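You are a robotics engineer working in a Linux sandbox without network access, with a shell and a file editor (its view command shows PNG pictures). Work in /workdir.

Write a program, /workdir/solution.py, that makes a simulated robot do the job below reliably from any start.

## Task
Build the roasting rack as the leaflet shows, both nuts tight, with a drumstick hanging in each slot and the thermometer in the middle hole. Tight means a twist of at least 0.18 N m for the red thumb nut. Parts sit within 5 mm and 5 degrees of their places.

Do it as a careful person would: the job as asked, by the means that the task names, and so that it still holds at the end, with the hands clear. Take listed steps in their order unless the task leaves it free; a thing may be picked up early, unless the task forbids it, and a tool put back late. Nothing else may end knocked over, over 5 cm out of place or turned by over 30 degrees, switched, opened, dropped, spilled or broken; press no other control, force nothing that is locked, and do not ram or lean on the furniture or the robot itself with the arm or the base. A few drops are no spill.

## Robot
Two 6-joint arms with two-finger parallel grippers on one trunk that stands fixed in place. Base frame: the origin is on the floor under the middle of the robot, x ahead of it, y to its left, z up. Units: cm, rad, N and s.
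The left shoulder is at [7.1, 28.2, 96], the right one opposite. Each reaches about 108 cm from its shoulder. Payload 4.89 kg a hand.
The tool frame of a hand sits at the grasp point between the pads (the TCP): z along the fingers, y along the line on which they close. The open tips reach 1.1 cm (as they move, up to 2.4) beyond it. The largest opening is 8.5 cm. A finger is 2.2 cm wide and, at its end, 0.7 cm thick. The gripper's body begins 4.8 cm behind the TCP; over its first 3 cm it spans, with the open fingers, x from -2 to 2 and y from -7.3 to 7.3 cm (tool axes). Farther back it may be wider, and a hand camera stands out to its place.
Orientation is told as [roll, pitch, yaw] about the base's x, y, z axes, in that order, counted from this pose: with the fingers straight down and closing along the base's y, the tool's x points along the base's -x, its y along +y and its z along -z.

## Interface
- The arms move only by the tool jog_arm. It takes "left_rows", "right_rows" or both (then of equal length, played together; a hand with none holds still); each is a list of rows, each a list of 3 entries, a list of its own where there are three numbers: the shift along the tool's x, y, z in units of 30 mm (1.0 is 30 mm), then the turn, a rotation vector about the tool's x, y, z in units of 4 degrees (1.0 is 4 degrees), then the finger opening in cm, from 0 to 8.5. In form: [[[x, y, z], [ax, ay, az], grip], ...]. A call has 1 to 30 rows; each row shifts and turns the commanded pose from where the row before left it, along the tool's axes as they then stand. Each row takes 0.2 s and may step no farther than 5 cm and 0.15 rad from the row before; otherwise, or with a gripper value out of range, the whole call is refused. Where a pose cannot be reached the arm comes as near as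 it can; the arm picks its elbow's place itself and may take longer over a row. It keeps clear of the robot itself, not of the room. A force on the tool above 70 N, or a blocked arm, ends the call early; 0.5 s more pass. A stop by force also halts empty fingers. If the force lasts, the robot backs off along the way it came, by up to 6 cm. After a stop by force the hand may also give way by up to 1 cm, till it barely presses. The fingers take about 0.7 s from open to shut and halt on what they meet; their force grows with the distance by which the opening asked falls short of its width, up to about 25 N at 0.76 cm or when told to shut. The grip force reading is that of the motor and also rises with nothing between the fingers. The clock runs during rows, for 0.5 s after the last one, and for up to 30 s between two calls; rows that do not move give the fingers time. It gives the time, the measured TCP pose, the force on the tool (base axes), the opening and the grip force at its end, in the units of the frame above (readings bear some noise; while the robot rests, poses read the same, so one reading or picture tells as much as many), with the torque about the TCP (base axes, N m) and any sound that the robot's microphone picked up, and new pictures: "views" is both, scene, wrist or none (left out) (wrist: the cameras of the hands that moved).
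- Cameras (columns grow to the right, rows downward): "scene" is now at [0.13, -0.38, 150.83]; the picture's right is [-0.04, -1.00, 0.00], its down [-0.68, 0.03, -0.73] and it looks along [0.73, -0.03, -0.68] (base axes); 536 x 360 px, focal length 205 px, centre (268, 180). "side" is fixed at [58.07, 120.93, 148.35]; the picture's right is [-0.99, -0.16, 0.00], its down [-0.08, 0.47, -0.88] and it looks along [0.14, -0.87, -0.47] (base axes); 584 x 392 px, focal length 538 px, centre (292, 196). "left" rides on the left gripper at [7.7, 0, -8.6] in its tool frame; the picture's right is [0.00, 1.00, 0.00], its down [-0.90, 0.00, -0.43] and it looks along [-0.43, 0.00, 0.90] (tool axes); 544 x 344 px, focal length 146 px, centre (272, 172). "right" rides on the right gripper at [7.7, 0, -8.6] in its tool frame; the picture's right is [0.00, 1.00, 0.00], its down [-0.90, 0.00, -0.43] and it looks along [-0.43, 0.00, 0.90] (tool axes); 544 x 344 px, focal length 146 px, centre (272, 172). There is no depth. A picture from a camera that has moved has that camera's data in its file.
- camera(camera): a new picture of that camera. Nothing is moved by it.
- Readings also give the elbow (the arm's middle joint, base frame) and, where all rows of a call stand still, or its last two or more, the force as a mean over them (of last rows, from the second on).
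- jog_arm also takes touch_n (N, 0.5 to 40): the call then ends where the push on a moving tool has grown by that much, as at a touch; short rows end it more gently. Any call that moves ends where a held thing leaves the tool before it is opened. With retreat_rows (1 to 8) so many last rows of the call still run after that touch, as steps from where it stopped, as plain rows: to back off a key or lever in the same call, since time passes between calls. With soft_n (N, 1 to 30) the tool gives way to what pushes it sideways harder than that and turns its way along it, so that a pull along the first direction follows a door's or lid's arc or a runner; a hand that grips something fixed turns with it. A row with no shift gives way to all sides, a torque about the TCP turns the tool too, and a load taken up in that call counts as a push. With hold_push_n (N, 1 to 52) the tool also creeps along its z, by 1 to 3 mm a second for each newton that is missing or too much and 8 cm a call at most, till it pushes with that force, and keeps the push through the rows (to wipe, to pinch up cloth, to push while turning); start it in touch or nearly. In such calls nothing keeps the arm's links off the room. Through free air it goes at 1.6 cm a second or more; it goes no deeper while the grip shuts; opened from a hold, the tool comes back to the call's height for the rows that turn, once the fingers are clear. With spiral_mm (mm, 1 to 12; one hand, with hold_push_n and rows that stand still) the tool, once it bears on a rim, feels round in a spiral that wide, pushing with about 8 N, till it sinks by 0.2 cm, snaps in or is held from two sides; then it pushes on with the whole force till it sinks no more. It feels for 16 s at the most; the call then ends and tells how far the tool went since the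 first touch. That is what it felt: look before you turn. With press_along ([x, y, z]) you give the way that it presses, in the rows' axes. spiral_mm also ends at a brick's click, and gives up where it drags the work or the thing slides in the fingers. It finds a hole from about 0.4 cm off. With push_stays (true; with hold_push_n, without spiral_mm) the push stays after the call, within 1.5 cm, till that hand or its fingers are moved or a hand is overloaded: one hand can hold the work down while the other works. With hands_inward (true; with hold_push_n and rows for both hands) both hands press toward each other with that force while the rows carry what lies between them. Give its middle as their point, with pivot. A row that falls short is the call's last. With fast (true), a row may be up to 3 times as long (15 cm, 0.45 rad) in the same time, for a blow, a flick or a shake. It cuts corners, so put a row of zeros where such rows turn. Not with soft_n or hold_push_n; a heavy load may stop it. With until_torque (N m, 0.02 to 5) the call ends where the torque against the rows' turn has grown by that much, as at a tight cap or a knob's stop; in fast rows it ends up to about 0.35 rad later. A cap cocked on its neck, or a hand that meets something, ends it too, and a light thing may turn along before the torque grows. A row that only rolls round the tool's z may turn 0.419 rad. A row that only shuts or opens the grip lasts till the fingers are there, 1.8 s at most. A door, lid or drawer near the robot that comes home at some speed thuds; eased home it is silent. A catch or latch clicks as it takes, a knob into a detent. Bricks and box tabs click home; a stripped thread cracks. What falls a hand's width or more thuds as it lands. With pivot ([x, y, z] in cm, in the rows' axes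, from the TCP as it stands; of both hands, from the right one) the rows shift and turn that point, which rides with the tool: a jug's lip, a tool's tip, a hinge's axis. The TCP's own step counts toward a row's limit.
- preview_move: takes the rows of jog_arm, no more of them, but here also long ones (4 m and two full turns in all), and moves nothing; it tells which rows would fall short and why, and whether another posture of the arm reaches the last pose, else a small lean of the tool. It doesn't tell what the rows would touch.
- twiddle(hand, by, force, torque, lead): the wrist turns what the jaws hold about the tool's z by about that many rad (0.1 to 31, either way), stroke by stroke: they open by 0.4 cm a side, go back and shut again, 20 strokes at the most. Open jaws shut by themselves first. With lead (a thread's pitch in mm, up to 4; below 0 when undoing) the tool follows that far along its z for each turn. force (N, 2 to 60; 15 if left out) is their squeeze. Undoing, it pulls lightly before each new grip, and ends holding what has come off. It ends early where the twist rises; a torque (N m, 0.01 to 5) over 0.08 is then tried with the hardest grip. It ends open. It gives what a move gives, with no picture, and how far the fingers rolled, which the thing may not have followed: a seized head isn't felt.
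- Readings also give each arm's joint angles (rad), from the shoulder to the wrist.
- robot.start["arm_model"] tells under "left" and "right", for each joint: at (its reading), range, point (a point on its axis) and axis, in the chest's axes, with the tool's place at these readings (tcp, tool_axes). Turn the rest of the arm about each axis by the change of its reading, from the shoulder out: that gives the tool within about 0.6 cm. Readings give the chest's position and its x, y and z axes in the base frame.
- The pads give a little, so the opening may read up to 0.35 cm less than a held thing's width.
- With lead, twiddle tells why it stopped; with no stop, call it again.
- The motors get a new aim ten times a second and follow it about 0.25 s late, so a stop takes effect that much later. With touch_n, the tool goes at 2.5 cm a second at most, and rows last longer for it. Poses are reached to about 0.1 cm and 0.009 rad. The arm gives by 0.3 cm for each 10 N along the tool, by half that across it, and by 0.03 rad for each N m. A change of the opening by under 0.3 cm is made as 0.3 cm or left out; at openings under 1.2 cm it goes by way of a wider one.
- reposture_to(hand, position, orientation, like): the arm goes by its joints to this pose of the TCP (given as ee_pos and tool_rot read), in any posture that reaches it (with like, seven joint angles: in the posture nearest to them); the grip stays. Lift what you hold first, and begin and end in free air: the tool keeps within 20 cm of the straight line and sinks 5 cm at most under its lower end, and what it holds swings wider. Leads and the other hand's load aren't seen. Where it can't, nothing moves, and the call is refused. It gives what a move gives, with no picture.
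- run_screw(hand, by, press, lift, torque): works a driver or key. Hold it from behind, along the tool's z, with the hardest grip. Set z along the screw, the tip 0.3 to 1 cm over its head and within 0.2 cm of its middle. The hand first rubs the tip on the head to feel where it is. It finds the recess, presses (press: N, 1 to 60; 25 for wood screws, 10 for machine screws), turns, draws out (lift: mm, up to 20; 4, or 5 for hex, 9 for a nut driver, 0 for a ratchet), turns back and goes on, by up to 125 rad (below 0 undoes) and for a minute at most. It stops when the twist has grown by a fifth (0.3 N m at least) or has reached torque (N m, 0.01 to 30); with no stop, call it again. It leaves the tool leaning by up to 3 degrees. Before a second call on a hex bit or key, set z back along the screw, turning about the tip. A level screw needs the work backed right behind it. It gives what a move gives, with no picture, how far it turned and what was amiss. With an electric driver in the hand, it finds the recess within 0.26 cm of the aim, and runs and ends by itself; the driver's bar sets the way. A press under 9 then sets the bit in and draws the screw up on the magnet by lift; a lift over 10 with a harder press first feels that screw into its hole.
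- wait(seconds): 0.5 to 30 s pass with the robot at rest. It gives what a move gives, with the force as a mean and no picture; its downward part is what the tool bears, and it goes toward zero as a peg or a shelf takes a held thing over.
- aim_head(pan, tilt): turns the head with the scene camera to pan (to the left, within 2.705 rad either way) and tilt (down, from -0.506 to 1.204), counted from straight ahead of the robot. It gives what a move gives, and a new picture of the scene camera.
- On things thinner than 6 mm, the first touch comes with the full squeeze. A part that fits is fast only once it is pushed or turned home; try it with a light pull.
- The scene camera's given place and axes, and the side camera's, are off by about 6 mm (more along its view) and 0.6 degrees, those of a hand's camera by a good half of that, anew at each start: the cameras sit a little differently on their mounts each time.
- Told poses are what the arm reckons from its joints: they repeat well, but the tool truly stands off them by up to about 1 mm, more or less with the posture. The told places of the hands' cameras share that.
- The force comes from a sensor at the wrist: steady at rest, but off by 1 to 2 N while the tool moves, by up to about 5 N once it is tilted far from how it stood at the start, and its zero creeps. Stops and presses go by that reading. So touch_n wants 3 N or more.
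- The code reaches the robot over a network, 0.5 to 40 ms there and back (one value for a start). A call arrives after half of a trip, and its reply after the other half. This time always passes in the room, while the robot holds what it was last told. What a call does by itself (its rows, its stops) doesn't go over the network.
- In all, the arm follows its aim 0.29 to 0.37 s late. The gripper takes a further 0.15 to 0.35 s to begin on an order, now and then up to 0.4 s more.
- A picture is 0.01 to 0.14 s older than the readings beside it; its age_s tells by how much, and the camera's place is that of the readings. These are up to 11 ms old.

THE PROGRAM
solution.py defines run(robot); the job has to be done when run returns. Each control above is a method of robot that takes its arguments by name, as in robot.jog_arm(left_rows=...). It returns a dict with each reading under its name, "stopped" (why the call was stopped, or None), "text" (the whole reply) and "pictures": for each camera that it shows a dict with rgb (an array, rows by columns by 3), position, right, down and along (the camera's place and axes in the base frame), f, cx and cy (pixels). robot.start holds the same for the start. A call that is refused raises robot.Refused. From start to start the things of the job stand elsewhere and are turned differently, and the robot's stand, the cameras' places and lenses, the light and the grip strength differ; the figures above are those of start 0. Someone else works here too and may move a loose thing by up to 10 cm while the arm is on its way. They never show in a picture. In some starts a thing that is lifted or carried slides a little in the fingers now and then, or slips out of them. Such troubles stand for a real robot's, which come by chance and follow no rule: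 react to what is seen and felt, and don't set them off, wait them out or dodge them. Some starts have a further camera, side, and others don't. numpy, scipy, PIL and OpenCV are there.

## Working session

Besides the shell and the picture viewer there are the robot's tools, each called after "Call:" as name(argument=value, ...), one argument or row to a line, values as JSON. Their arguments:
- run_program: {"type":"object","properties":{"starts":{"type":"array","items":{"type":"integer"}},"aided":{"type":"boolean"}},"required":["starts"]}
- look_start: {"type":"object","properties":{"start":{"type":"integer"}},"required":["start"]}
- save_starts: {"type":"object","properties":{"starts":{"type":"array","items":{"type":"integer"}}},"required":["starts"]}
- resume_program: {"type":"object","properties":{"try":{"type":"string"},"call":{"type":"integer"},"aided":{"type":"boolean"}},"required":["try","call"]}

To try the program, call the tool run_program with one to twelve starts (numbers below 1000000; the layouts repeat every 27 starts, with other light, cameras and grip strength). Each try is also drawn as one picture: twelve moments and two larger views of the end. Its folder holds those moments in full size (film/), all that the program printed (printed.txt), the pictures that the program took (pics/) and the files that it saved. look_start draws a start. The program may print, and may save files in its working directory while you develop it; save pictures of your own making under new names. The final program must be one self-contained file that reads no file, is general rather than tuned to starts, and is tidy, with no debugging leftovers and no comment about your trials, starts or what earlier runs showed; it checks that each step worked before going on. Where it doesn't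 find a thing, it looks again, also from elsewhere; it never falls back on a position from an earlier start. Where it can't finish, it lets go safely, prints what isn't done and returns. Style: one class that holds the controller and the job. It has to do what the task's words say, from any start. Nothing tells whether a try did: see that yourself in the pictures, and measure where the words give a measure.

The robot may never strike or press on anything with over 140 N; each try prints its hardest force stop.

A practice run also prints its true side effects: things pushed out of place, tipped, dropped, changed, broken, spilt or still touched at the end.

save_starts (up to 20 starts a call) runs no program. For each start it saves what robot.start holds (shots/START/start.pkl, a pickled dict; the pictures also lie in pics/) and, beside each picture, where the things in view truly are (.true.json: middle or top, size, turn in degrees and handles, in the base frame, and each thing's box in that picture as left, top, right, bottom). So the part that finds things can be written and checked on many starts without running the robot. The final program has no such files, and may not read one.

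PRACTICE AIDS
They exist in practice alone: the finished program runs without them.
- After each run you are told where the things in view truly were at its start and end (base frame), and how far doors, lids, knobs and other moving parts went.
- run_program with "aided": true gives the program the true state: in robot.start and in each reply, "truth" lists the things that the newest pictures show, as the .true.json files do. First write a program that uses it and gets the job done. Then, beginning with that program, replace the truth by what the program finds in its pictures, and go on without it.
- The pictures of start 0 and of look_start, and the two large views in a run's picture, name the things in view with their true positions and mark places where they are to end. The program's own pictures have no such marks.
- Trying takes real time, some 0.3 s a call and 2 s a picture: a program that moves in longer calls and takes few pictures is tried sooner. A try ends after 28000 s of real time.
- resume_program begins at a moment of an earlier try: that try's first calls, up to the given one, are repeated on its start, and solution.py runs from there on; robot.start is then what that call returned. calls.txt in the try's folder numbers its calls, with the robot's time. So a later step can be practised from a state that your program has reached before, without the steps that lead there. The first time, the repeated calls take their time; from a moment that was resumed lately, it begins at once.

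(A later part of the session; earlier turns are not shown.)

```bash
cd /workdir && sed -n 331,620p src/f_job.py
```

```text
        self.mount[hand] = mount
        return True

    def take_stock(self):
        """Finds the whole kit, and where the hands' cameras truly sit."""
        self.find_pan()
        for hand in SIDE:
            for back in (0, 3, 6):
                own = self.overview(hand, back)
                if self.calibrate(hand, own):
                    break
            else:
                raise LookupError(f"the {hand} camera does not make out the pan")
            self.survey += own
        self.find_kit(self.survey)
        for nut in self.parts("nut"):
            if not self.identify(nut):
                self.find_again(nut)

    def find_kit(self, views):
        self.measure(views, (self.pan, (1, 1, 1, 0, 0, 2)))
        level = self.pan.pose @ frame(BOARD_LEVEL * Z)
        boards = self.search("board", views, [frame(axes=level[:3, :3])], [at(level)], play=LEVEL, span=8)
        if not boards:
            raise LookupError("the board was not found")
        self.board = boards[0]
        self.things += [self.board, thing("stands", "stands", self.board.pose), self.pan]
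        self.things += [thing(hand + " socket", "socket", self.pan.pose @ frame(side * POST_SPAN * Y))
                        for hand, side in SIDE.items()]
        for item in self.things[2:]:
            item.seated = True
        self.things += self.search_board("tray", views, [frame()], play=LEVEL, count=2)
        for kind, count in KIT:
            self.find_parts(kind, count, views)

    def find_parts(self, kind, count, views):
        how = KINDS[kind]
        parts = self.search_board(kind, views, how.stowed, how.stands, count=count)
        if len(parts) < count:
            views = views + self.overview("left", 6) + self.overview("right", 6)
            parts = self.search_board(kind, views, how.stowed, how.stands, count=count)
        if len(parts) < count:
            parts = self.search_board(kind, views, how.stowed + how.fallen, play=LOOSE, count=count)
        if len(parts) < count:
            raise LookupError(f"{len(parts)} of {count} {kind}s were found")
        self.things += parts

    def parts(self, kind):
        return [item for item in self.things if item.kind == kind]

    def watch(self, hand, points, part, across):
        """Brings a hand's camera to where it sees the points of a part well, and across the given directions."""
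        middle = np.mean(points, 0)
        ways = grid((-5, 55, 20), (-90, 90, 15), (16, 36, 4), (-35, 35, 35))
        poses = np.array([self.tool(hand)] + [sighting(middle, aim(tilt, heading), distance, right)
                                              for tilt, heading, distance, right in ways])
        poses = poses[self.room(hand, poses, self.opening[hand]) > MARGIN + 0.1]
        solids, costs = np.vstack([self.solids(part), self.arm_solids(OTHER[hand])]), []
        for pose in poses:
            camera = pose @ CAMERA
            sight, seen = middle - at(camera), at(inv(camera), points)
            framed = (np.abs(seen[:, 0]) < 1.5 * seen[:, 2]) & (np.abs(seen[:, 1] / seen[:, 2] + 0.42) < 0.6)
            alike = max([(unit(sight) @ unit(direction)) ** 2 for direction in across], default=0)
            missed = np.mean(hidden(at(camera), points, solids) | ~framed)
            costs.append(norm(sight) / 6 + 5 * alike + 2 * abs(unit(sight)[2] + 0.5) + 10 * missed
                         + apart(pose, self.tool(hand)) / 40)
        for k in np.argsort(costs)[:8]:
            legs = self.route(hand, poses[k])
            if legs is not None:
                return self.follow(hand, legs, 1.0)
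        raise RuntimeError(f"the {hand} hand has no place to watch from")

    def look_round(self, part):
        """Views of a part from three sides, close by."""
        hand, views = "left" if part.pose[1, 3] > 0 else "right", []
        self.park(OTHER[hand])
        for _ in range(3):
            with contextlib.suppress(RuntimeError):
                self.watch(hand, middle_of(part) + np.vstack([np.eye(3), -np.eye(3)[:2]]), part,
                           [middle_of(part) - at(view.pose) for view in views])
            views.append(self.look(hand))
        return views

    def identify(self, part):
        """Makes out from close by which way round a loose part lies; tells whether it shows."""
        how, part.lost = KINDS[part.kind], False
        views, blockers = self.look_round(part), self.solids(part)
        reverse = part.pose @ frame(how.middle, turn(Y, 180)) @ frame(-how.middle)
        guesses = [(pose, TURNED, 0.04) for pose in how.stowed + how.fallen] + [(part.pose, LOOSE, 0), (reverse, LOOSE, 0)]
        merits = []
        for pose, play, bonus in guesses:
            guess = fitted(part.kind, shifted(pose, middle_of(part) - at(pose, how.middle)), views, play, blockers)
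            guess = fitted(part.kind, guess.pose, views, play, blockers)
            merits.append((guess.support + filling(views, guess) + bonus + 0.03 * (lean(pose) < 1), guess))
        best = max(merits, key=lambda merit: merit[0])[1]
        part.pose, part.support = best.pose, best.support
        part.lost = best.support < how.seen or not is_plausible(part, views, blockers)
        return not part.lost

    def find_again(self, part):
        """Looks for a part that is not where it was: first on that side of the board, then all over."""
        how, views, was, part.lost = KINDS[part.kind], [], at(part.pose), True
        for back, hand in itertools.product((0, 8), sorted(SIDE, key=lambda h: SIDE[h] * (at(self.pan.pose) - was)[1])):
            views = views[-7:] + self.overview(hand, back)
            found = self.search_board(part.kind, views, how.stowed, how.stands)
            if not any(guess.support > 0.5 for guess in found):
                found += self.search_fallen(part.kind, views)
            for guess in sorted(found, key=lambda guess: -guess.support)[:2]:
                part.pose = guess.pose
                if self.identify(part):
                    if part.kind == "post" and lean(part.pose) > 30:
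                        part.pose = toppled_from(part.pose, was)
                    return
        raise LookupError(f"the {part.name} was not found again")

    # Taking and leaving

    def easiest(self, hand, part, poses, grasp, gap, entry, back):
        """The easiest way to have this grasp on a part at one of the poses, which it enters or leaves by entry."""
        poses = variants(part.kind, poses)
        tools = poses @ grasp
        outside = tools.copy()
        outside[:, :3, 3] += entry
        stages = tools, outside, backed(tools, back)
        room = np.min([self.room(hand, stage, gap, part, other_arm=False) for stage in stages], 0)
        spare, roll = np.min([posture(hand, stage)[0] for stage in stages], 0), posture(hand, tools)[1]
        cost = (np.interp(room, (-0.4, 0, 0.15, 1.5), (20, 3, 1.35, 0)) + np.maximum(2 - spare, 0) / 2
                + 0.2 * np.abs(roll) + 2 * np.abs(tools[:, 1, 2]) + np.array([lean(pose) for pose in poses]) / 5)
        cost += 1.5 * hidden(at(poses[0], KINDS[part.kind].middle), (stages[2] @ CAMERA)[:, :3, 3], self.solids(part))
        cost += sum(norm(tools - way.tool, axis=(1, 2)) < 1 for way in part.tried if way.hand == hand)
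        if self.held[hand]:
            cost += np.array([apart(tool, self.tool(hand)) for tool in outside]) / 10
        cost[room < -0.4] = np.inf
        best = cost.argmin()
        return Record(cost=cost[best] - min(map(lean, poses)) / 5, hand=hand, tool=tools[best], pose=poses[best])

    def ways(self, part, poses, gap, entry, back=6.5, relays=True):
        """The easiest way for each hand and grasp."""
        how, ways = KINDS[part.kind], []
        for (rank, grasp), hand in itertools.product(enumerate(how.grasps + how.relays * relays), SIDE):
            way = self.easiest(hand, part, poses, grasp, gap, entry, back)
            way.cost += 0.25 * min(rank, 6)
            ways.append(way)
        return ways

    def resting_places(self, part):
        """Poses on the board with free room round them, the nearest first."""
        if part.kind == "rail":
            return [self.board.pose @ frame(RAIL_REST)]
        spots = grid((-BOARD[0] + 3.5, BOARD[0] - 3, 2.5), (-36, 36, 4), 0)
        poses = np.array([self.board.pose @ shifted(rest, spot) for spot in spots for rest in KINDS[part.kind].rests])
        poses = poses[clearance(carried(as_balls(SOLIDS[part.kind]), poses), self.solids(part, self.board)) > 2.5]
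        return sorted(poses, key=lambda pose: norm(at(pose) - at(part.pose)) + lean(pose))

    def options(self, part, seat, regrasps):
        """The ways to take a part for a seat, each with its whole cost and the stop where it gets a new grasp."""
        how = KINDS[part.kind]
        onward = [way.cost for way in self.ways(part, seat.poses(), how.release, seat.entry, 2.4, relays=False)]
        onward = np.r_[onward, np.full(len(SIDE) * len(how.relays), np.inf)]
        stops = [None] * len(onward)
        rests = self.resting_places(part) if regrasps else []
        at_rests = np.array([[way.cost for way in self.ways(part, [rest], how.opening, how.lift * Z)]
                             for rest in rests])
        for _ in range(regrasps if rests else 0):
            detours = 3 + norm(np.array(rests)[:, :3, 3] - at(part.pose), axis=1) / 20
            via = at_rests + ((at_rests + onward).min(1) + detours)[:, None]
            for k in np.flatnonzero(via.min(0) < onward):
                onward[k], stops[k] = via[:, k].min(), rests[via[:, k].argmin()]
        same_side = np.sign(seat.final()[1, 3] - self.pan.pose[1, 3]) * part.pose[1, 3] / 30
        return [Record(cost=take.cost + cost - same_side, part=part, take=take, stop=stop)
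                for take, cost, stop in zip(self.ways(part, [part.pose], how.opening, how.lift * Z), onward, stops)]

    def plan(self, seat):
        """Which part to take for a seat, and how."""
        loose = [part for part in self.parts(seat.kind) if not part.seated]
        for regrasps, affordable in ((0, 7), (3, np.inf)):
            options = [option for part in loose for option in self.options(part, seat, regrasps)
                       if option.cost < affordable]
            if options:
                return min(options, key=lambda option: option.cost)
        for part in loose:
            part.lost = True
        raise RuntimeError(f"no {seat.kind} can be taken to its place")

    def fetch(self, seat):
        """Takes up a part for a seat, and tells with which hand."""
        for _ in range(10):
            for part in self.parts(seat.kind):
                if part.lost:
                    self.find_again(part)
            plan = self.plan(seat)
            plan.part.tried.append(plan.take)
            if self.take(plan.take.hand, plan.part, inv(plan.part.pose) @ plan.take.tool):
                if plan.stop is None:
                    return plan.take.hand
                self.put_down(plan.take.hand, plan.stop)
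        raise LookupError(f"no {seat.kind} could be taken")

    def take(self, hand, part, grasp):
        """Looks twice on the way in, then grips and lifts; tells False if the part was not where expected."""
        how = KINDS[part.kind]
        self.opening[hand] = how.opening
        for distance, allowed in ((6.5, 1.5), (3.5, 0.4)):
            before = middle_of(part)
            self.go(hand, backed(part.pose @ grasp, distance), 0.3)
            view, standing = self.look(hand), part.kind in ("post", "thermometer") and lean(part.pose) < 10
            if not hidden(at(view.pose), before[None], self.solids(part))[0]:
                shows = self.measure([view], (part, STANDING if standing else RESTING), least=how.seen)
                part.lost = not (shows and (part.support > 0.45 or is_plausible(part, [view], self.solids(part))))
            if part.lost or norm(middle_of(part) - before) > allowed:
                return False
        goal = part.pose @ grasp
        self.move(hand, backed(goal, 3), within=0.3)
        self.feel(hand, goal, 5, 0.5)
        if apart(self.tool(hand), goal) < 0.7:
            self.close_on(hand, part)
        if self.is_empty(hand) or abs(self.gap(hand) - how.width) > 0.7:
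            self.set_jaws(hand, how.opening)
            self.move(hand, backed(self.tool(hand), 4))
            part.lost = True
            return False
        miss = at(inv(self.tool(hand)), at(goal)) * (1, 0, 1)
        spin = min(variants(part.kind, [frame()]), key=lambda spin: abs((grasp[:3, 1] @ spin[:3, 1]) - 1))
        self.held[hand], part.grip, part.tried = part, frame(miss) @ inv(grasp) @ spin, []
        self.move(hand, shifted(self.tool(hand), how.lift * Z), 0.7)
        self.make_up_slide(hand)
        return True

    def holds_post(self, hand):
        """Whether the hand holds a post upright."""
        part = self.held[hand]
        return part is not None and part.kind == "post" and lean(part.pose) < 30

    def make_up_slide(self, hand, *cameras):
        """Lifts a held post by as much as it has slid down in the fingers; tells whether it had.

        Its foot is where the edges of its sides end.
        """
        post, heights, slid = self.held[hand], np.arange(5, -7, -0.2), False
        for _ in range(4 if self.holds_post(hand) else 0):
            views = [self.look(camera) for camera in (hand, *cameras)]
            rates = rate(views, shaft_outline, post.pose, heights[:, None] * post.pose[:3, 2])
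            foot = heights[np.cumsum(rates - 0.35).argmax()]
            if abs(foot) < 0.9 or not 9.8 < at(inv(post.grip))[2] - foot < 18:
                break
            post.grip, slid = post.grip @ frame(foot * Z), True
            self.move(hand, shifted(self.tool(hand), max(-foot, 0) * Z), 0.7)
        return slid

    def close_on(self, hand, part):
        """Shuts the jaws: fully on a rigid part, and just firmly enough on a drumstick."""
        if part.kind != "drumstick":
            return self.set_jaws(hand, 0)
        opening = SOFT_GRIP
        for _ in range(6):
            self.set_jaws(hand, opening + 0.7)
            self.set_jaws(hand, opening)
            force = self.reading[hand + "_grasp_force"]
            if 3.2 < force < 6:
                return
            opening = max(opening + np.clip((force - 4.4) / 35, -0.07, 0.1), SOFT_GRIP - 0.3)

    def release(self, hand, part):
        self.held[hand], part.grip = None, None
        self.set_jaws(hand, KINDS[part.kind].release)
        self.move(hand, backed(self.tool(hand), 5))

    def tool_for(self, hand, poses, entry):
        """The pose of the tool that has the held part at one of these poses."""
        part = self.held[hand]
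        way = self.easiest(hand, part, poses, inv(part.grip), KINDS[part.kind].release, entry, 2.4)
        if way.cost == np.inf:
            raise RuntimeError(f"the {part.name} cannot be brought to its place as it is held")
        return way.tool

    def put_down(self, hand, rest):
        part = self.held[hand]
        goal = self.tool_for(hand, [rest], 3 * Z)
        self.go(hand, shifted(goal, 2 * Z), 0.3)
        self.feel(hand, shifted(goal, -0.5 * Z), 4, 0.15)
        self.release(hand, part)
        part.pose = matched(part, rest)

    # Fitting a part to its seat

    def move_rack(self, motion):
        for item in self.things:
            if item.seated:
                item.pose = motion @ item.pose
```

```bash
cd /workdir && sed -n 621,880p src/f_job.py
```

```text
    def track_rack(self, views, *but):
        """Follows the rack, which may slide on the board, by its rail."""
        rail = self.parts("rail")[0]
        rail.pose = levelled(rail.pose)
        rail.pose[2, 3] = self.pan.pose[2, 3] + RAIL_LEVEL
        poses = [frame(axes=turn(Z, a) @ rail.pose[:3, :3]) for a in np.arange(-2, 2.1, 0.5)]
        for found in self.search("rail", views, poses, [at(rail.pose)], rail, *but, play=LEVEL, span=1.0):
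            self.move_rack(found.pose @ inv(rail.pose))

    def find_rack(self):
        """Looks for the rack afresh, by its pan, in case it has been moved far."""
        views = self.overview("left") + self.overview("right")
        poses = [frame(axes=turn(Z, a) @ self.pan.pose[:3, :3]) for a in range(-15, 16, 3)]
        spots = at(self.pan.pose) + grid((-9, 9, 6), (-9, 9, 6), 0)
        for found in self.search("pan", views, poses, spots, self.pan, *self.parts("socket"), play=LEVEL):
            if apart(found.pose, self.pan.pose) > 0.8:
                self.move_rack(found.pose @ inv(self.pan.pose))

    def observe(self, cameras, part, play, supports):
        """Measures a part together with the things that are to bear it; tells whether all of them show."""
        views = [self.look(camera) for camera in cameras]
        if self.parts("rail")[0].seated:
            self.track_rack(views, part)
        if part.kind == "drumstick" and part.grip is not None:
            pivoted = [part.pose @ inv(part.grip) @ frame(axes=turn(Y, a)) @ part.grip for a in range(-24, 25, 4)]
            part.pose = max(pivoted, key=lambda pose: rate(views, part.shape, pose)[0])
        return self.measure(views, (part, play), *((item, BUILT[item.kind]) for item in supports),
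                            least=SEEN if part.grip is None else KINDS[part.kind].seen_held)

    def align(self, hand, seat):
        """Brings the held part just before its seat, while the cameras see the two together.

        Returns the pose of the tool that has it seated.
        """
        part = self.held[hand]
        self.go(hand, shifted(self.tool_for(hand, seat.poses(), seat.entry), seat.entry + seat.standoff), 0.3)
        self.bring_watcher(hand, part, seat, Y if part.kind == "drumstick" else None)
        self.make_up_slide(hand, OTHER[hand])
        for attempt in range(4):
            supports = [] if attempt and part.kind == "rail" else seat.supports
            if not self.observe(self.cameras(hand, seat), part, KINDS[part.kind].in_hand, supports):
                raise RuntimeError(f"the {part.name} or its place does not show")
            goal = self.tool_for(hand, seat.poses(), seat.entry)
            if attempt and apart(self.tool(hand), shifted(goal, seat.entry)) < 0.4:
                break
            self.move(hand, shifted(goal, seat.entry), 0.7, 0.3)
        return goal

    def cameras(self, hand, seat):
        return [hand, OTHER[hand]] if len(seat.points()) else [hand]

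    def bring_watcher(self, hand, part, seat, across=None):
        """Has the other hand watch a seat across a direction, else across the working hand's sight."""
        if OTHER[hand] in self.cameras(hand, seat):
            self.opening[OTHER[hand]] = 2.0
            sight = seat.points()[0] - at(self.tool(hand) @ CAMERA)
            self.watch(OTHER[hand], seat.points(), part, [sight if across is None else across])

    def hops(self):
        """Offsets at which to try a hole: its measured place first, then ever farther round about it."""
        for count in range(6):
            self.hop = turn(Z, 137) @ self.hop
            yield np.sqrt(count) * self.hop

    def push_home(self, hand, seat, goal):
        """Lowers the held part till it bears, and lets it go; short of its seat, it hops and tries again."""
        part = self.held[hand]
        force, slack = {"post": (10, 1.8), "rail": (6, 0.35), "thermometer": (4, 3.5)}[part.kind]
        for hop in self.hops():
            self.move(hand, shifted(goal, hop + seat.entry - 0.2 * Z), 0.5, 0.3)
            self.feel(hand, shifted(goal, hop - 0.3 * Z), force, 0.15)
            if self.tool(hand)[2, 3] - goal[2, 3] < slack:
                return self.release(hand, part)
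        self.move(hand, shifted(goal, seat.entry), 0.5)
        raise RuntimeError(f"the {part.name} did not go in")

    def start_nut(self, hand, seat, goal):
        self.park(OTHER[hand])
        for hop in self.hops():
            self.move(hand, shifted(goal, hop + seat.entry - 0.2 * Z), 0.5, 0.3)
            if self.start_thread(hand, shifted(goal, hop)):
                return
            self.move(hand, shifted(self.tool(hand), 0.6 * Z), 0.3)
        raise RuntimeError(f"the {self.held[hand].name} did not catch its thread")

    def start_thread(self, hand, goal):
        """Sets the nut on its stud and turns it on; a light pull then tells whether it has caught."""
        nut = self.held[hand]
        free = self.force(hand)
        self.feel(hand, shifted(goal, -0.8 * Z), 4, 0.1)
        forth = min(ROLL_LIMIT - 0.3 - posture(hand, self.tool(hand)[None])[1][0], 3.5)
        back = min(forth - 2.5, 0)
        rolls = np.r_[np.arange(0, back, -0.14), np.arange(back, forth, 0.14)]
        self.jog(hand, [nut.pose @ frame(axes=turn(Z, -np.degrees(r))) @ inv(nut.grip) for r in rolls], hold_push_n=4)
        down = self.tool(hand)
        self.jog(hand, between(down, shifted(down, 0.5 * Z), 0.1, 0.1))
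        if (free - self.force(hand))[2] < 1.2:
            return False
        self.move(hand, down, 0.1, 0.1)
        return True

    def tighten(self, hand, nut, seat):
        """Runs a nut down its thread, till it lies on the rail and stands the torque."""
        self.held[hand], nut.grip, rolled = None, None, 0
        for _ in range(7):
            stopped = self.call("twiddle", hand=hand, by=31, force=15, torque=TIGHT, lead=1.0) or ""
            rolled += self.reading["fingers rolled"]
            if "torque asked" in stopped or "nothing" in stopped:
                break
        nut.pose, nut.seated, nut.lost = seat.final(), "torque asked" in stopped, "torque asked" not in stopped
        self.set_jaws(hand, KINDS["nut"].release)
        self.move(hand, shifted(self.tool(hand), 3 * Z))
        if nut.seated and rolled < 15:
            raise LookupError(f"the {nut.name} jams before it is down")
        self.track_rack([self.look(hand)], nut)

    def hang(self, hand, seat, goal):
        """Slides a drumstick into its slot; it may pivot in the soft grip, so a look tells if it went in."""
        drumstick, aside = self.held[hand], (0, 0.25, -0.25)[seat.misses % 3] * Y
        self.move(hand, shifted(goal, aside + seat.entry), 0.5, 0.3)
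        self.feel(hand, shifted(goal, aside + Z + 0.2 * X), 5, 0.3)
        self.observe(SIDE, drumstick, KINDS["drumstick"].in_hand, [])
        neck = at(inv(seat.final()) @ drumstick.pose, KNUCKLE[0][0] * Z)
        if neck[0] < -0.9:
            seat.misses += 1
            self.move(hand, shifted(goal, seat.entry), 0.5)
            raise RuntimeError(f"the {drumstick.name} did not go into its slot")
        self.feel(hand, shifted(goal, aside - 0.2 * Z), 3, 0.12)
        self.release(hand, drumstick)

    def nudge(self, hand, drumstick, seat):
        """Pushes a hanging drumstick by its knuckle, with shut fingers, to the end of its slot."""
        axes = self.tool(hand)[:3, :3]
        edge = finger_reach(0) * axes[:, 2] + 1.1 * axes[:, 0]
        self.set_jaws(hand, 0)
        for _ in range(3):
            goal = frame(at(seat.final(), (-1.4, 0, KNUCKLE[0][0] + 0.35)) - edge, axes)
            self.go(hand, shifted(goal, -3.5 * X), 0.3)
            self.feel(hand, goal, 3, 0.25)
            self.move(hand, shifted(goal, -3.5 * X), 0.7)
            if self.inspect(hand, drumstick, seat) or drumstick.lost:
                return
        print(f"Not quite home: {seat.name} hangs short of the slot's end.")
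        drumstick.seated = True

    def inspect(self, hand, part, seat):
        """Looks whether the part which was just let go sits in its place."""
        part.pose, part.lost = matched(part, seat.final()), False
        with contextlib.suppress(RuntimeError):
            self.bring_watcher(hand, part, seat)
        if not self.observe(self.cameras(hand, seat), part, LET_GO, []):
            part.lost = not self.measure(self.look_round(part), (part, LET_GO))
        final = seat.final()
        miss = at(inv(final), middle_of(part)) - KINDS[part.kind].middle
        if not part.lost and norm(miss) < 0.6 and lean(inv(final) @ part.pose) < 6:
            part.pose, part.seated = shifted(part.pose, -miss[2] * Z), True
        return part.seated

    def place(self, hand, seat):
        """Fits the held part and checks it; one that slips out at its seat may have dropped into it."""
        part = self.held[hand]
        try:
            seat.fit(hand, seat, self.align(hand, seat))
        except RuntimeError:
            if not part.lost or part.kind == "nut" or norm(at(part.pose) - at(seat.final())) > 10:
                raise
            self.release(hand, part)
        seat.check(hand, part, seat)
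        if not part.seated:
            raise RuntimeError(f"the {part.name} does not sit in its place")

    def install(self, seat):
        """Gets a part into a seat, going at it anew when something goes wrong."""
        for attempt in range(7):
            try:
                if attempt in (2, 4):
                    self.empty_hands()
                    self.find_rack()
                holding = [hand for hand in SIDE if self.held[hand]]
                return self.place(holding[0] if holding else self.fetch(seat), seat)
            except RuntimeError as trouble:
                print(f"Trouble with {seat.name}: {trouble}.")
        raise RuntimeError(f"{seat.name} failed again and again")

    def empty_hands(self):
        """Puts what a hand holds down on the board, at the nearest place that it can get to."""
        for hand, part in self.held.items():
            for height, rest in itertools.product((0, 2), self.resting_places(part) if part else []):
                with contextlib.suppress(RuntimeError):
                    if self.held[hand]:
                        self.put_down(hand, shifted(rest, height * Z))
                        part.lost = True

    def stand_clear(self):
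        self.empty_hands()
        for hand in SIDE:
            with contextlib.suppress(RuntimeError):
                self.park(hand)

    # The job

    def seats(self):
        """The places to fill, in the leaflet's order.

        Each tells the part's final pose, the poses to bring it to, the way back out from there,
        the points that have to be seen, the things that bear it, and the steps that fit and check it.
        """
        pan, rail, posts = self.pan, self.parts("rail")[0], self.parts("post")

        def seat(name, kind, base, supports, entry, standoff, points, poses=(frame(),), final=frame(),
                 fit=self.push_home, check=self.inspect):
            return Record(name=name, kind=kind, supports=supports, entry=entry, standoff=standoff, fit=fit,
                          check=check, misses=0, points=lambda: at(base(), points),
                          poses=lambda: [base() @ pose for pose in poses], final=lambda: base() @ final)

        def on(item, point):
            return lambda: frame(at(item.pose, point), levelled(pan.pose)[:3, :3])

        def across_posts():
            tops = [at(post.pose, (POST_SHOULDER + RAIL_THICKNESS) * Z) for post in posts]
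            right, left = sorted(tops, key=lambda top: top[1])
            return frame((left + right) / 2, turn(Z, np.degrees(np.arctan2(right[0] - left[0], left[1] - right[1]))))

        def leaning(*angles):
            return [frame(axes=turn(Y, angle)) for angle in angles]

        for socket in self.parts("socket")[::-1]:
            yield seat("the post in the " + socket.name, "post", on(socket, -SOCKET_DEPTH * Z), [socket],
                       entry=3.9 * Z, standoff=2.6 * Z, points=(3.3 * Z, 4.0 * Z, 6.5 * Z))
        yield seat("the rail", "rail", across_posts, posts,
                   entry=1.7 * Z, standoff=0.5 * Z - 6 * X, points=np.zeros((0, 3)))
        for hand, side in reversed(SIDE.items()):
            yield seat(f"the {hand} nut", "nut", on(rail, (0, side * POST_SPAN, STUD)), [rail],
                       entry=0.8 * Z, standoff=0.8 * Z, points=(0.2 * Z, 2.4 * Z), poses=leaning(0, -1.5, -3, -4.5),
                       final=frame(-STUD * Z), fit=self.start_nut, check=self.tighten)
        neck = frame(-KNUCKLE[0][0] * Z)
        for slot in (2, 1, 0, 3, 4, 5):
            yield seat(f"the drumstick in slot {slot + 1}", "drumstick", on(rail, (SLOT_END - 0.62, SLOTS[slot], 0)),
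                       [rail], entry=Z - 4 * X, standoff=-X, points=(0.2 * Z, -3 * X + 1.3 * Z),
                       poses=[pose @ neck for pose in leaning(*range(0, 16, 3))], final=neck,
                       fit=self.hang, check=self.nudge)
        yield seat("the thermometer", "thermometer", on(rail, PROBE_HOLE), [rail],
                   entry=7.4 * Z, standoff=1.2 * Z, points=(0.2 * Z, 1.2 * Z))

    def build(self):
        undone, seats = ["the whole rack"], []
        try:
            self.take_stock()
            seats = self.seats()
            for seat in seats:
                undone = [seat.name]
                self.install(seat)
            print("The rack is built.")
        except (RuntimeError, LookupError) as trouble:
            print(f"Stopped, as {trouble}. Not done: {', '.join(undone + [seat.name for seat in seats])}.")
        self.stand_clear()


def run(robot):
    RackBuilder(robot).build()
```

```bash
cd /workdir && cat tools/devtail.py && cat tools/off.py
```

```text
# ---- dev wrapper ----
import pickle, time, traceback, copy
np.set_printoptions(precision=2,suppress=True,linewidth=170)
TRUE={'post':('post',8.8),'rail':('rail',None),'nut':('nut',.8),'drumstick':('drum',0),'thermometer':('thermo',-2.75),'pan':('pan',None),'socket':('pan',None),'tray':('tray',None)}
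DEV=Record(truth=[],log=[],out=[],views=[],job=None,t0=time.time(),depth=0)
def say(*a):
    DEV.out.append('%6.1f '%DEV.job.reading['time']+'  '*DEV.depth+' '.join(str(x) for x in a))
def centre_of(t):
    return at(t.pose,{'post':(0,0,8.8),'rail':(-.12,0,-.2),'nut':(0,0,.8),'thermometer':(0,0,-2.75),'pan':(.27,0,-1.8),'socket':(.27,-18.62*SIDE.get(t.name[:-7],0),-1.8),'tray':(0,0,.95)}.get(t.kind,(0,0,0)))
def versus(t,truth=None):
    truth=DEV.truth if truth is None else truth
    c=centre_of(t); s='%s sup %.2f at %s lean %.1f'%(t.name,t.support,c,lean(t.pose))
    T=[u for u in truth if t.kind in TRUE and TRUE[t.kind][0] in u['name']]
    if T:
        u=min(T,key=lambda u:norm(u['centre']-c)); s+='/%s E%s'%(u['tilt'],c-u['centre'])
    return s
class Proxy:
    def __init__(s,r): s.r=r; s.start=r.start; s.Refused=r.Refused; s.n=0
    def __getattr__(s,k):
        def f(**a):
            r=getattr(s.r,k)(**a); s.n+=1
            if k=='twiddle': say('twiddle',r[a['hand']+'_ee_pos'],r['stopped'])
            elif k=='camera':
                new=r.get('truth') or []
                DEV.last=r['pictures'][a['camera']]; DEV.new=new
                DEV.truth=new+[u for u in DEV.truth if not any(u['name']==w['name'] and norm(np.subtract(u['centre'],w['centre']))<2.5 for w in new)]
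            elif r['stopped'] and 'as much as was asked' not in r['stopped']: say('#%d'%s.n,k,'STOP',r['stopped'][:110])
            return r
        return f
_look=RackBuilder.look
def look(self,camera):
    v=_look(self,camera); v.id=len(DEV.views)
    DEV.views.append(dict(png=cv2.imencode('.png',DEV.last['rgb'])[1],free=np.packbits(v.free>0),shape=v.free.shape,f=v.f,centre=v.centre,pose=v.pose,other_arm=v.other_arm,camera=camera,truth=DEV.new,time=self.reading['time'],call=self.robot.n,told={k:x for k,x in DEV.last.items() if k!='rgb'},
        tool=self.tool(camera) if camera in SIDE else None,gap=self.gap(camera) if camera in SIDE else None))
    return v
RackBuilder.look=look
_cal=RackBuilder.calibrate
def cal(self,hand,views):
    r=_cal(self,hand,views)
    for v in views: DEV.views[v.id]['pose']=v.pose
    return r
RackBuilder.calibrate=cal
def snap(t): return dict(name=t.name,kind=t.kind,pose=t.pose.copy(),shape=getattr(t.shape,'__name__',None),play=t.play,hinge=t.hinge,blockers=t.blockers,support=t.support)
_measure=RackBuilder.measure
def measure(self,views,*wanted,**kw):
    before=[w[0].pose.copy() for w in wanted]; r=_measure(self,views,*wanted,**kw)
    truth=[u for v in views for u in DEV.views[v.id]['truth']]
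    for w,b in zip(wanted,before): say('M%d'%len(DEV.log),versus(w[0],truth),'mv %.2f'%norm(at(b)-at(w[0].pose)))
    DEV.log.append(dict(views=[v.id for v in views],before=before,after=[snap(w[0]) for w in wanted]))
    return r
RackBuilder.measure=measure
_search=RackBuilder.search
def search(self,kind,views,*a,**kw):
    t=time.time(); r=_search(self,kind,views,*a,**kw); truth=[u for v in views for u in DEV.views[v.id]['truth']]
    if kw.get('span')==1.5 or len(views)==1 and kind!='rail': return r
    if kw.get('span')!=1 or not r: say('search',kind,'%.1fs'%(time.time()-t),len(r))
    for x in r: say('S%d'%len(DEV.log),versus(x,truth))
    DEV.log.append(dict(views=[v.id for v in views],before=[x.pose for x in r],after=[snap(x) for x in r]))
    return r
RackBuilder.search=search
_sf=RackBuilder.search_fallen
def sf(self,kind,views):
    t=time.time(); r=_sf(self,kind,views); truth=[u for v in views for u in DEV.views[v.id]['truth']]
    say('F%d fallen'%len(DEV.log),kind,'%.1fs'%(time.time()-t),len(r))
    for x in sorted(r,key=lambda x:-x.support)[:3]: say('  ',versus(x,truth))
    DEV.log.append(dict(views=[v.id for v in views],before=[x.pose for x in r],after=[snap(x) for x in r],fallen=kind,things=[dict(snap(t),lost=t.lost,seated=t.seated) for t in self.things],survey=[v.id for v in self.survey]))
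    return r
RackBuilder.search_fallen=sf
def trace(name,show=lambda s,a,r:''):
    if not hasattr(RackBuilder,name): return
    f=getattr(RackBuilder,name)
    def g(self,*a,**k):
        say('#%d'%self.robot.n,name,*[x if isinstance(x,str) else x.name for x in a if isinstance(x,str) or hasattr(x,'name')]); DEV.depth+=1
        try: r=f(self,*a,**k)
        except (RuntimeError,LookupError) as e:
            if not getattr(e,'told',0):
                name!='put_down' and say('!!!',e if type(e) in (RuntimeError,LookupError) else traceback.format_exc()); e.told=1; DEV.bad=getattr(DEV,'bad',0)+(name!='put_down')
                if DEV.bad>25: raise Exception('dev: too many troubles')
            raise
        finally: DEV.depth-=1
        t=show(self,a,r)
        if t: say('  ->',t)
        return r
    setattr(RackBuilder,name,g)
def hs(s,h): 
    r=s.reading; return 'p %s F %s T %s gap %s/%s'%(r[h+'_ee_pos'],r[h+'_wrist_force'],r[h+'_torque'],r[h+'_finger_gap'],r[h+'_grasp_force'])
def rv(T): return np.r_[T[:3,3],np.degrees(Rotation.from_matrix(T[:3,:3]).as_rotvec())]
trace('find_pan',lambda s,a,r:versus(s.pan))
trace('calibrate',lambda s,a,r:'%s views %d pan %s'%(rv(s.mount[a[0]]),len(a[1]),at(s.pan.pose)))
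trace('feel',lambda s,a,r:'%s short %s %s'%(r,at(a[1])-at(s.tool(a[0])),hs(s,a[0])))
trace('tighten',lambda s,a,r:hs(s,a[0]))
trace('force',lambda s,a,r:str(r))
_sj=RackBuilder.set_jaws
def sj(s,h,o):
    _sj(s,h,o)
    if 3.5<o<4.3 and o!=3.8: say('jaws %.2f gap %s/%s'%(o,s.gap(h),s.reading[h+'_grasp_force']))
RackBuilder.set_jaws=sj
_inst=RackBuilder.install
def inst(s,seat):
    s.call('wait',seconds=.5); DEV.snaps[seat.name]=dict(call=s.robot.n,things=[dict(name=t.name,kind=t.kind,pose=t.pose.tolist(),seated=t.seated) for t in s.things],mount={h:m.tolist() for h,m in s.mount.items()},opening=dict(s.opening))
    return _inst(s,seat)
RackBuilder.install=inst; DEV.snaps={}
def peek(s,h,tag):
    s.robot.camera(camera=OTHER[h]); T=DEV.new or []; c=at(s.tool(h))
    d=min([u for u in T if 'drum' in u['name']],key=lambda u:abs(u['centre'][1]-c[1])+abs(u['centre'][2]-88),default=None); r=[u['centre'] for u in T if 'rail' in u['name']]
    if d and r: say('peek',tag,np.subtract(d['centre'],r[0]),'tilt',d['tilt'],'rail',r[0])
def peeked(name):
    f=getattr(RackBuilder,name)
    def g(s,h,*a,**k):
        p=s.held[h]; on=name=='nudge' or (p and p.kind=='drumstick' and lean(p.pose)<30)
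        if on and name=='release': peek(s,h,'held')
        r=f(s,h,*a,**k)
        if on: peek(s,h,name)
        return r
    setattr(RackBuilder,name,g)
trace('close_on',lambda s,a,r:hs(s,a[0]))
for n in 'take_stock install take find_again put_down align release start_thread inspect find_rack nudge empty_hands'.split(): trace(n)
_ms=RackBuilder.make_up_slide
def ms(s,h,*a):
    r=_ms(s,h,*a)
    if r: say('SLID grasp',at(inv(s.held[h].grip)))
    return r
RackBuilder.make_up_slide=ms
_lr=RackBuilder.look_round
def lr(s,p): DEV.round=_lr(s,p); DEV.before=p.pose.copy(); return DEV.round
RackBuilder.look_round=lr
def shown(s,a,r):
    DEV.log.append(dict(views=[v.id for v in DEV.round],before=[DEV.before],after=[dict(snap(a[0]),blockers=s.solids(a[0]))],identify=1))
    return 'I%d %s %s axis %s'%(len(DEV.log)-1,r,versus(a[0],[u for v in DEV.round for u in DEV.views[v.id]['truth']]),a[0].pose[:3,2])
trace('identify',shown)
def run(robot):
    DEV.job=job=RackBuilder(Proxy(robot))
    try: (globals().get('dev_main') or RackBuilder.build)(job)
    except Exception: DEV.out.append(traceback.format_exc()); print(traceback.format_exc()[-200:])
    pickle.dump(dict(snaps=DEV.snaps,views=DEV.views,log=DEV.log,things=[snap(t) for t in job.things],mount=job.mount),open('log.pkl','wb'))
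    open('dev.txt','w').write('\n'.join(DEV.out)+'\n')
    print('real %.0f s, robot %.0f s, views %d'%(time.time()-DEV.t0,job.reading['time'],len(DEV.views)))
    for l in DEV.out:
        if 0: print(l[:140])
"offline replay helpers; exec after building"
import sys,glob,pickle,time,numpy as np,cv2
from PIL import Image
for _f in sorted(glob.glob('/workdir/src/[a-z]_*.py')): exec(compile(open(_f).read(),_f,'exec'))
np.set_printoptions(precision=2,suppress=True,linewidth=170)
def load(d): return pickle.load(open('/workdir/runs/%s/log.pkl'%d,'rb'))
def mk(v,told=False):
    raw=cv2.imdecode(v['png'],1); t=v['told']
    pose=frame(t['position'],Rotation.from_matrix(np.column_stack([t[k] for k in('right','down','along')])).as_matrix()) if told else v['pose'].copy()
    return Record(raw=raw,rgb=cv2.GaussianBlur(raw.astype(np.float32)/255,(0,0),.6),slopes={},trusted=False,f=v['f'],centre=v['centre'],pose=pose,
        free=np.unpackbits(v['free'])[:np.prod(v['shape'])].reshape(v['shape']).astype(np.float32),other_arm=v['other_arm'],v=v,camera=v['camera'],tag=v.get('tag'))
def unsnap(s,pose=None):
    t=thing(s['name'],s['kind'],s['pose'].copy() if pose is None else pose.copy()); t.play,t.hinge,t.blockers,t.support=s['play'],s['hinge'],s['blockers'],s['support']
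    if s['shape'] in globals(): t.shape=globals()[s['shape']]
    return t
def rv(T): return np.r_[T[:3,3],np.degrees(Rotation.from_matrix(T[:3,:3]).as_rotvec())]
def overlay(v,parts,s=4,box=None,pad=12,dots=True):
    px=[draw(v,p.shape,p.pose,p.blockers)[1] for p in parts]; a=np.vstack(px+[project(v,np.array([middle_of(p) for p in parts]))[0]]) if px else None
    H,W=v.raw.shape[:2]
    l,t,r,b=box or (int(np.clip(a[:,0].min()-pad,0,W-20)),int(np.clip(a[:,1].min()-pad,0,H-20)),int(np.clip(a[:,0].max()+pad,20,W)),int(np.clip(a[:,1].max()+pad,20,H)))
    if s>20: s=min(10,s/max(r-l,b-t))
    im=cv2.resize(v.raw[t:b,l:r],None,fx=s,fy=s,interpolation=cv2.INTER_CUBIC)
    for a in px*dots:
        for q,f in zip(a,read(v.free,a)):
            cv2.circle(im,tuple(np.round(np.clip((q-(l,t)+.5)*s-.5,-9999,9999)).astype(int).tolist()),1 if s>1.5 else 0,(0,255,0) if f>.9 else (255,0,255),-1)
    return im
def save(path,ims,cols=1):
    rows=[]
    for k in range(0,len(ims),cols):
        r=ims[k:k+cols]; h=max(i.shape[0] for i in r)
        rows.append(np.hstack([np.pad(i,((0,h-i.shape[0]),(0,2),(0,0))) for i in r]))
    w=max(i.shape[1] for i in rows)
    Image.fromarray(np.vstack([np.pad(i,((0,2),(0,w-i.shape[1]),(0,0))) for i in rows])).save(path)
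TRUE={'post':'post','rail':'rail','nut':'nut','drumstick':'drum','thermometer':'thermo','pan':'pan','tray':'tray'}
def centre_of(t):
    return at(t.pose,{'post':(0,0,8.8),'rail':(-.12,0,-.2),'nut':(0,0,.8),'thermometer':(0,0,-2.75),'pan':(.27,0,-1.8),'tray':(0,0,.95)}.get(t.kind,(0,0,0)))
def err(t,truth):
    c=centre_of(t); T=[u for u in truth if t.kind in TRUE and TRUE[t.kind] in u['name']]
    return c-min(T,key=lambda u:norm(u['centre']-c))['centre'] if T else np.full(3,np.nan)
def plane(v,T,ar,br,s,g=1):
    u=np.arange(ar[0],ar[1],np.sign(ar[1]-ar[0])/s); w=np.arange(br[0],br[1],np.sign(br[1]-br[0])/s)
    P=at(T,np.stack([*np.meshgrid(u,w),np.zeros((len(w),len(u)))],-1)); px=project(v,P)[0].astype(np.float32)
    im=cv2.remap(v.raw,px,None,cv2.INTER_CUBIC).copy()
    if g:
        for k in np.arange(np.ceil(min(ar)/g)*g,max(ar),g):
            x=min(int(round(abs(k-ar[0])*s)),im.shape[1]-1); im[::6,x]=(0,255,0); cv2.putText(im,'%g'%k,(x+1,10),0,.35,(255,255,0))
        for k in np.arange(np.ceil(min(br)/g)*g,max(br),g):
            y=min(int(round(abs(k-br[0])*s)),im.shape[0]-1); im[y,::6]=(0,255,0); cv2.putText(im,'%g'%k,(1,y-1),0,.35,(255,255,0))
    return im
def job():
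    return RackBuilder(Record(start={},Refused=KeyError))
```

```bash
cd /workdir && ls runs | tail -60; grep -n "jaws" runs/034_start145/dev.txt | tail -50; cat runs/034_start145/printed.txt | tail -30
```

```text
025_start14
025_start18
025_start26
025_start3
025_start5
026_start14
026_start18
026_start2
026_start26
026_start3
026_start5
027_start14
027_start26
027_start3
027_start5
028_start14
028_start26
028_start3
028_start5
029_start106
029_start112
029_start113
029_start114
029_start115
029_start117
029_start128
029_start22
029_start5
029_start8
030_start112
030_start114
030_start115
030_start117
030_start128
030_start130
030_start131
030_start5
031_start0
032_start115
032_start128
032_start132
032_start133
032_start134
032_start5
033_start136
033_start145
033_start147
033_start149
033_start151
033_start153
033_start155
033_start5
034_start136
034_start138
034_start143
034_start144
034_start145
034_start146
034_start156
034_start157
155: 790.8       jaws 4.01 gap 4.08/2.3
156: 795.2       jaws 3.95 gap 4.08/2.3
158: 801.5       jaws 3.89 gap 4.01/1.0
160: 807.4       jaws 3.82 gap 3.88/1.8
161: 812.2       jaws 3.75 gap 3.88/2.7
163: 818.7       jaws 3.71 gap 3.77/2.3
198: 903.3       jaws 4.01 gap 4.15/4.4
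233: 987.7       jaws 4.01 gap 4.15/4.3
262:1066.5       jaws 4.01 gap 4.08/2.1
263:1072.9       jaws 3.94 gap 4.01/0.0
264:1077.4       jaws 3.87 gap 3.94/1.2
265:1082.7       jaws 3.80 gap 3.84/2.3
266:1087.1       jaws 3.74 gap 3.84/2.6
267:1091.4       jaws 3.71 gap 3.84/3.3
302:1175.2       jaws 4.01 gap 4.22/3.3
334:1248.8       jaws 4.01 gap 4.15/4.3
The rack is built.
real 1863 s, robot 1381 s, views 152
```

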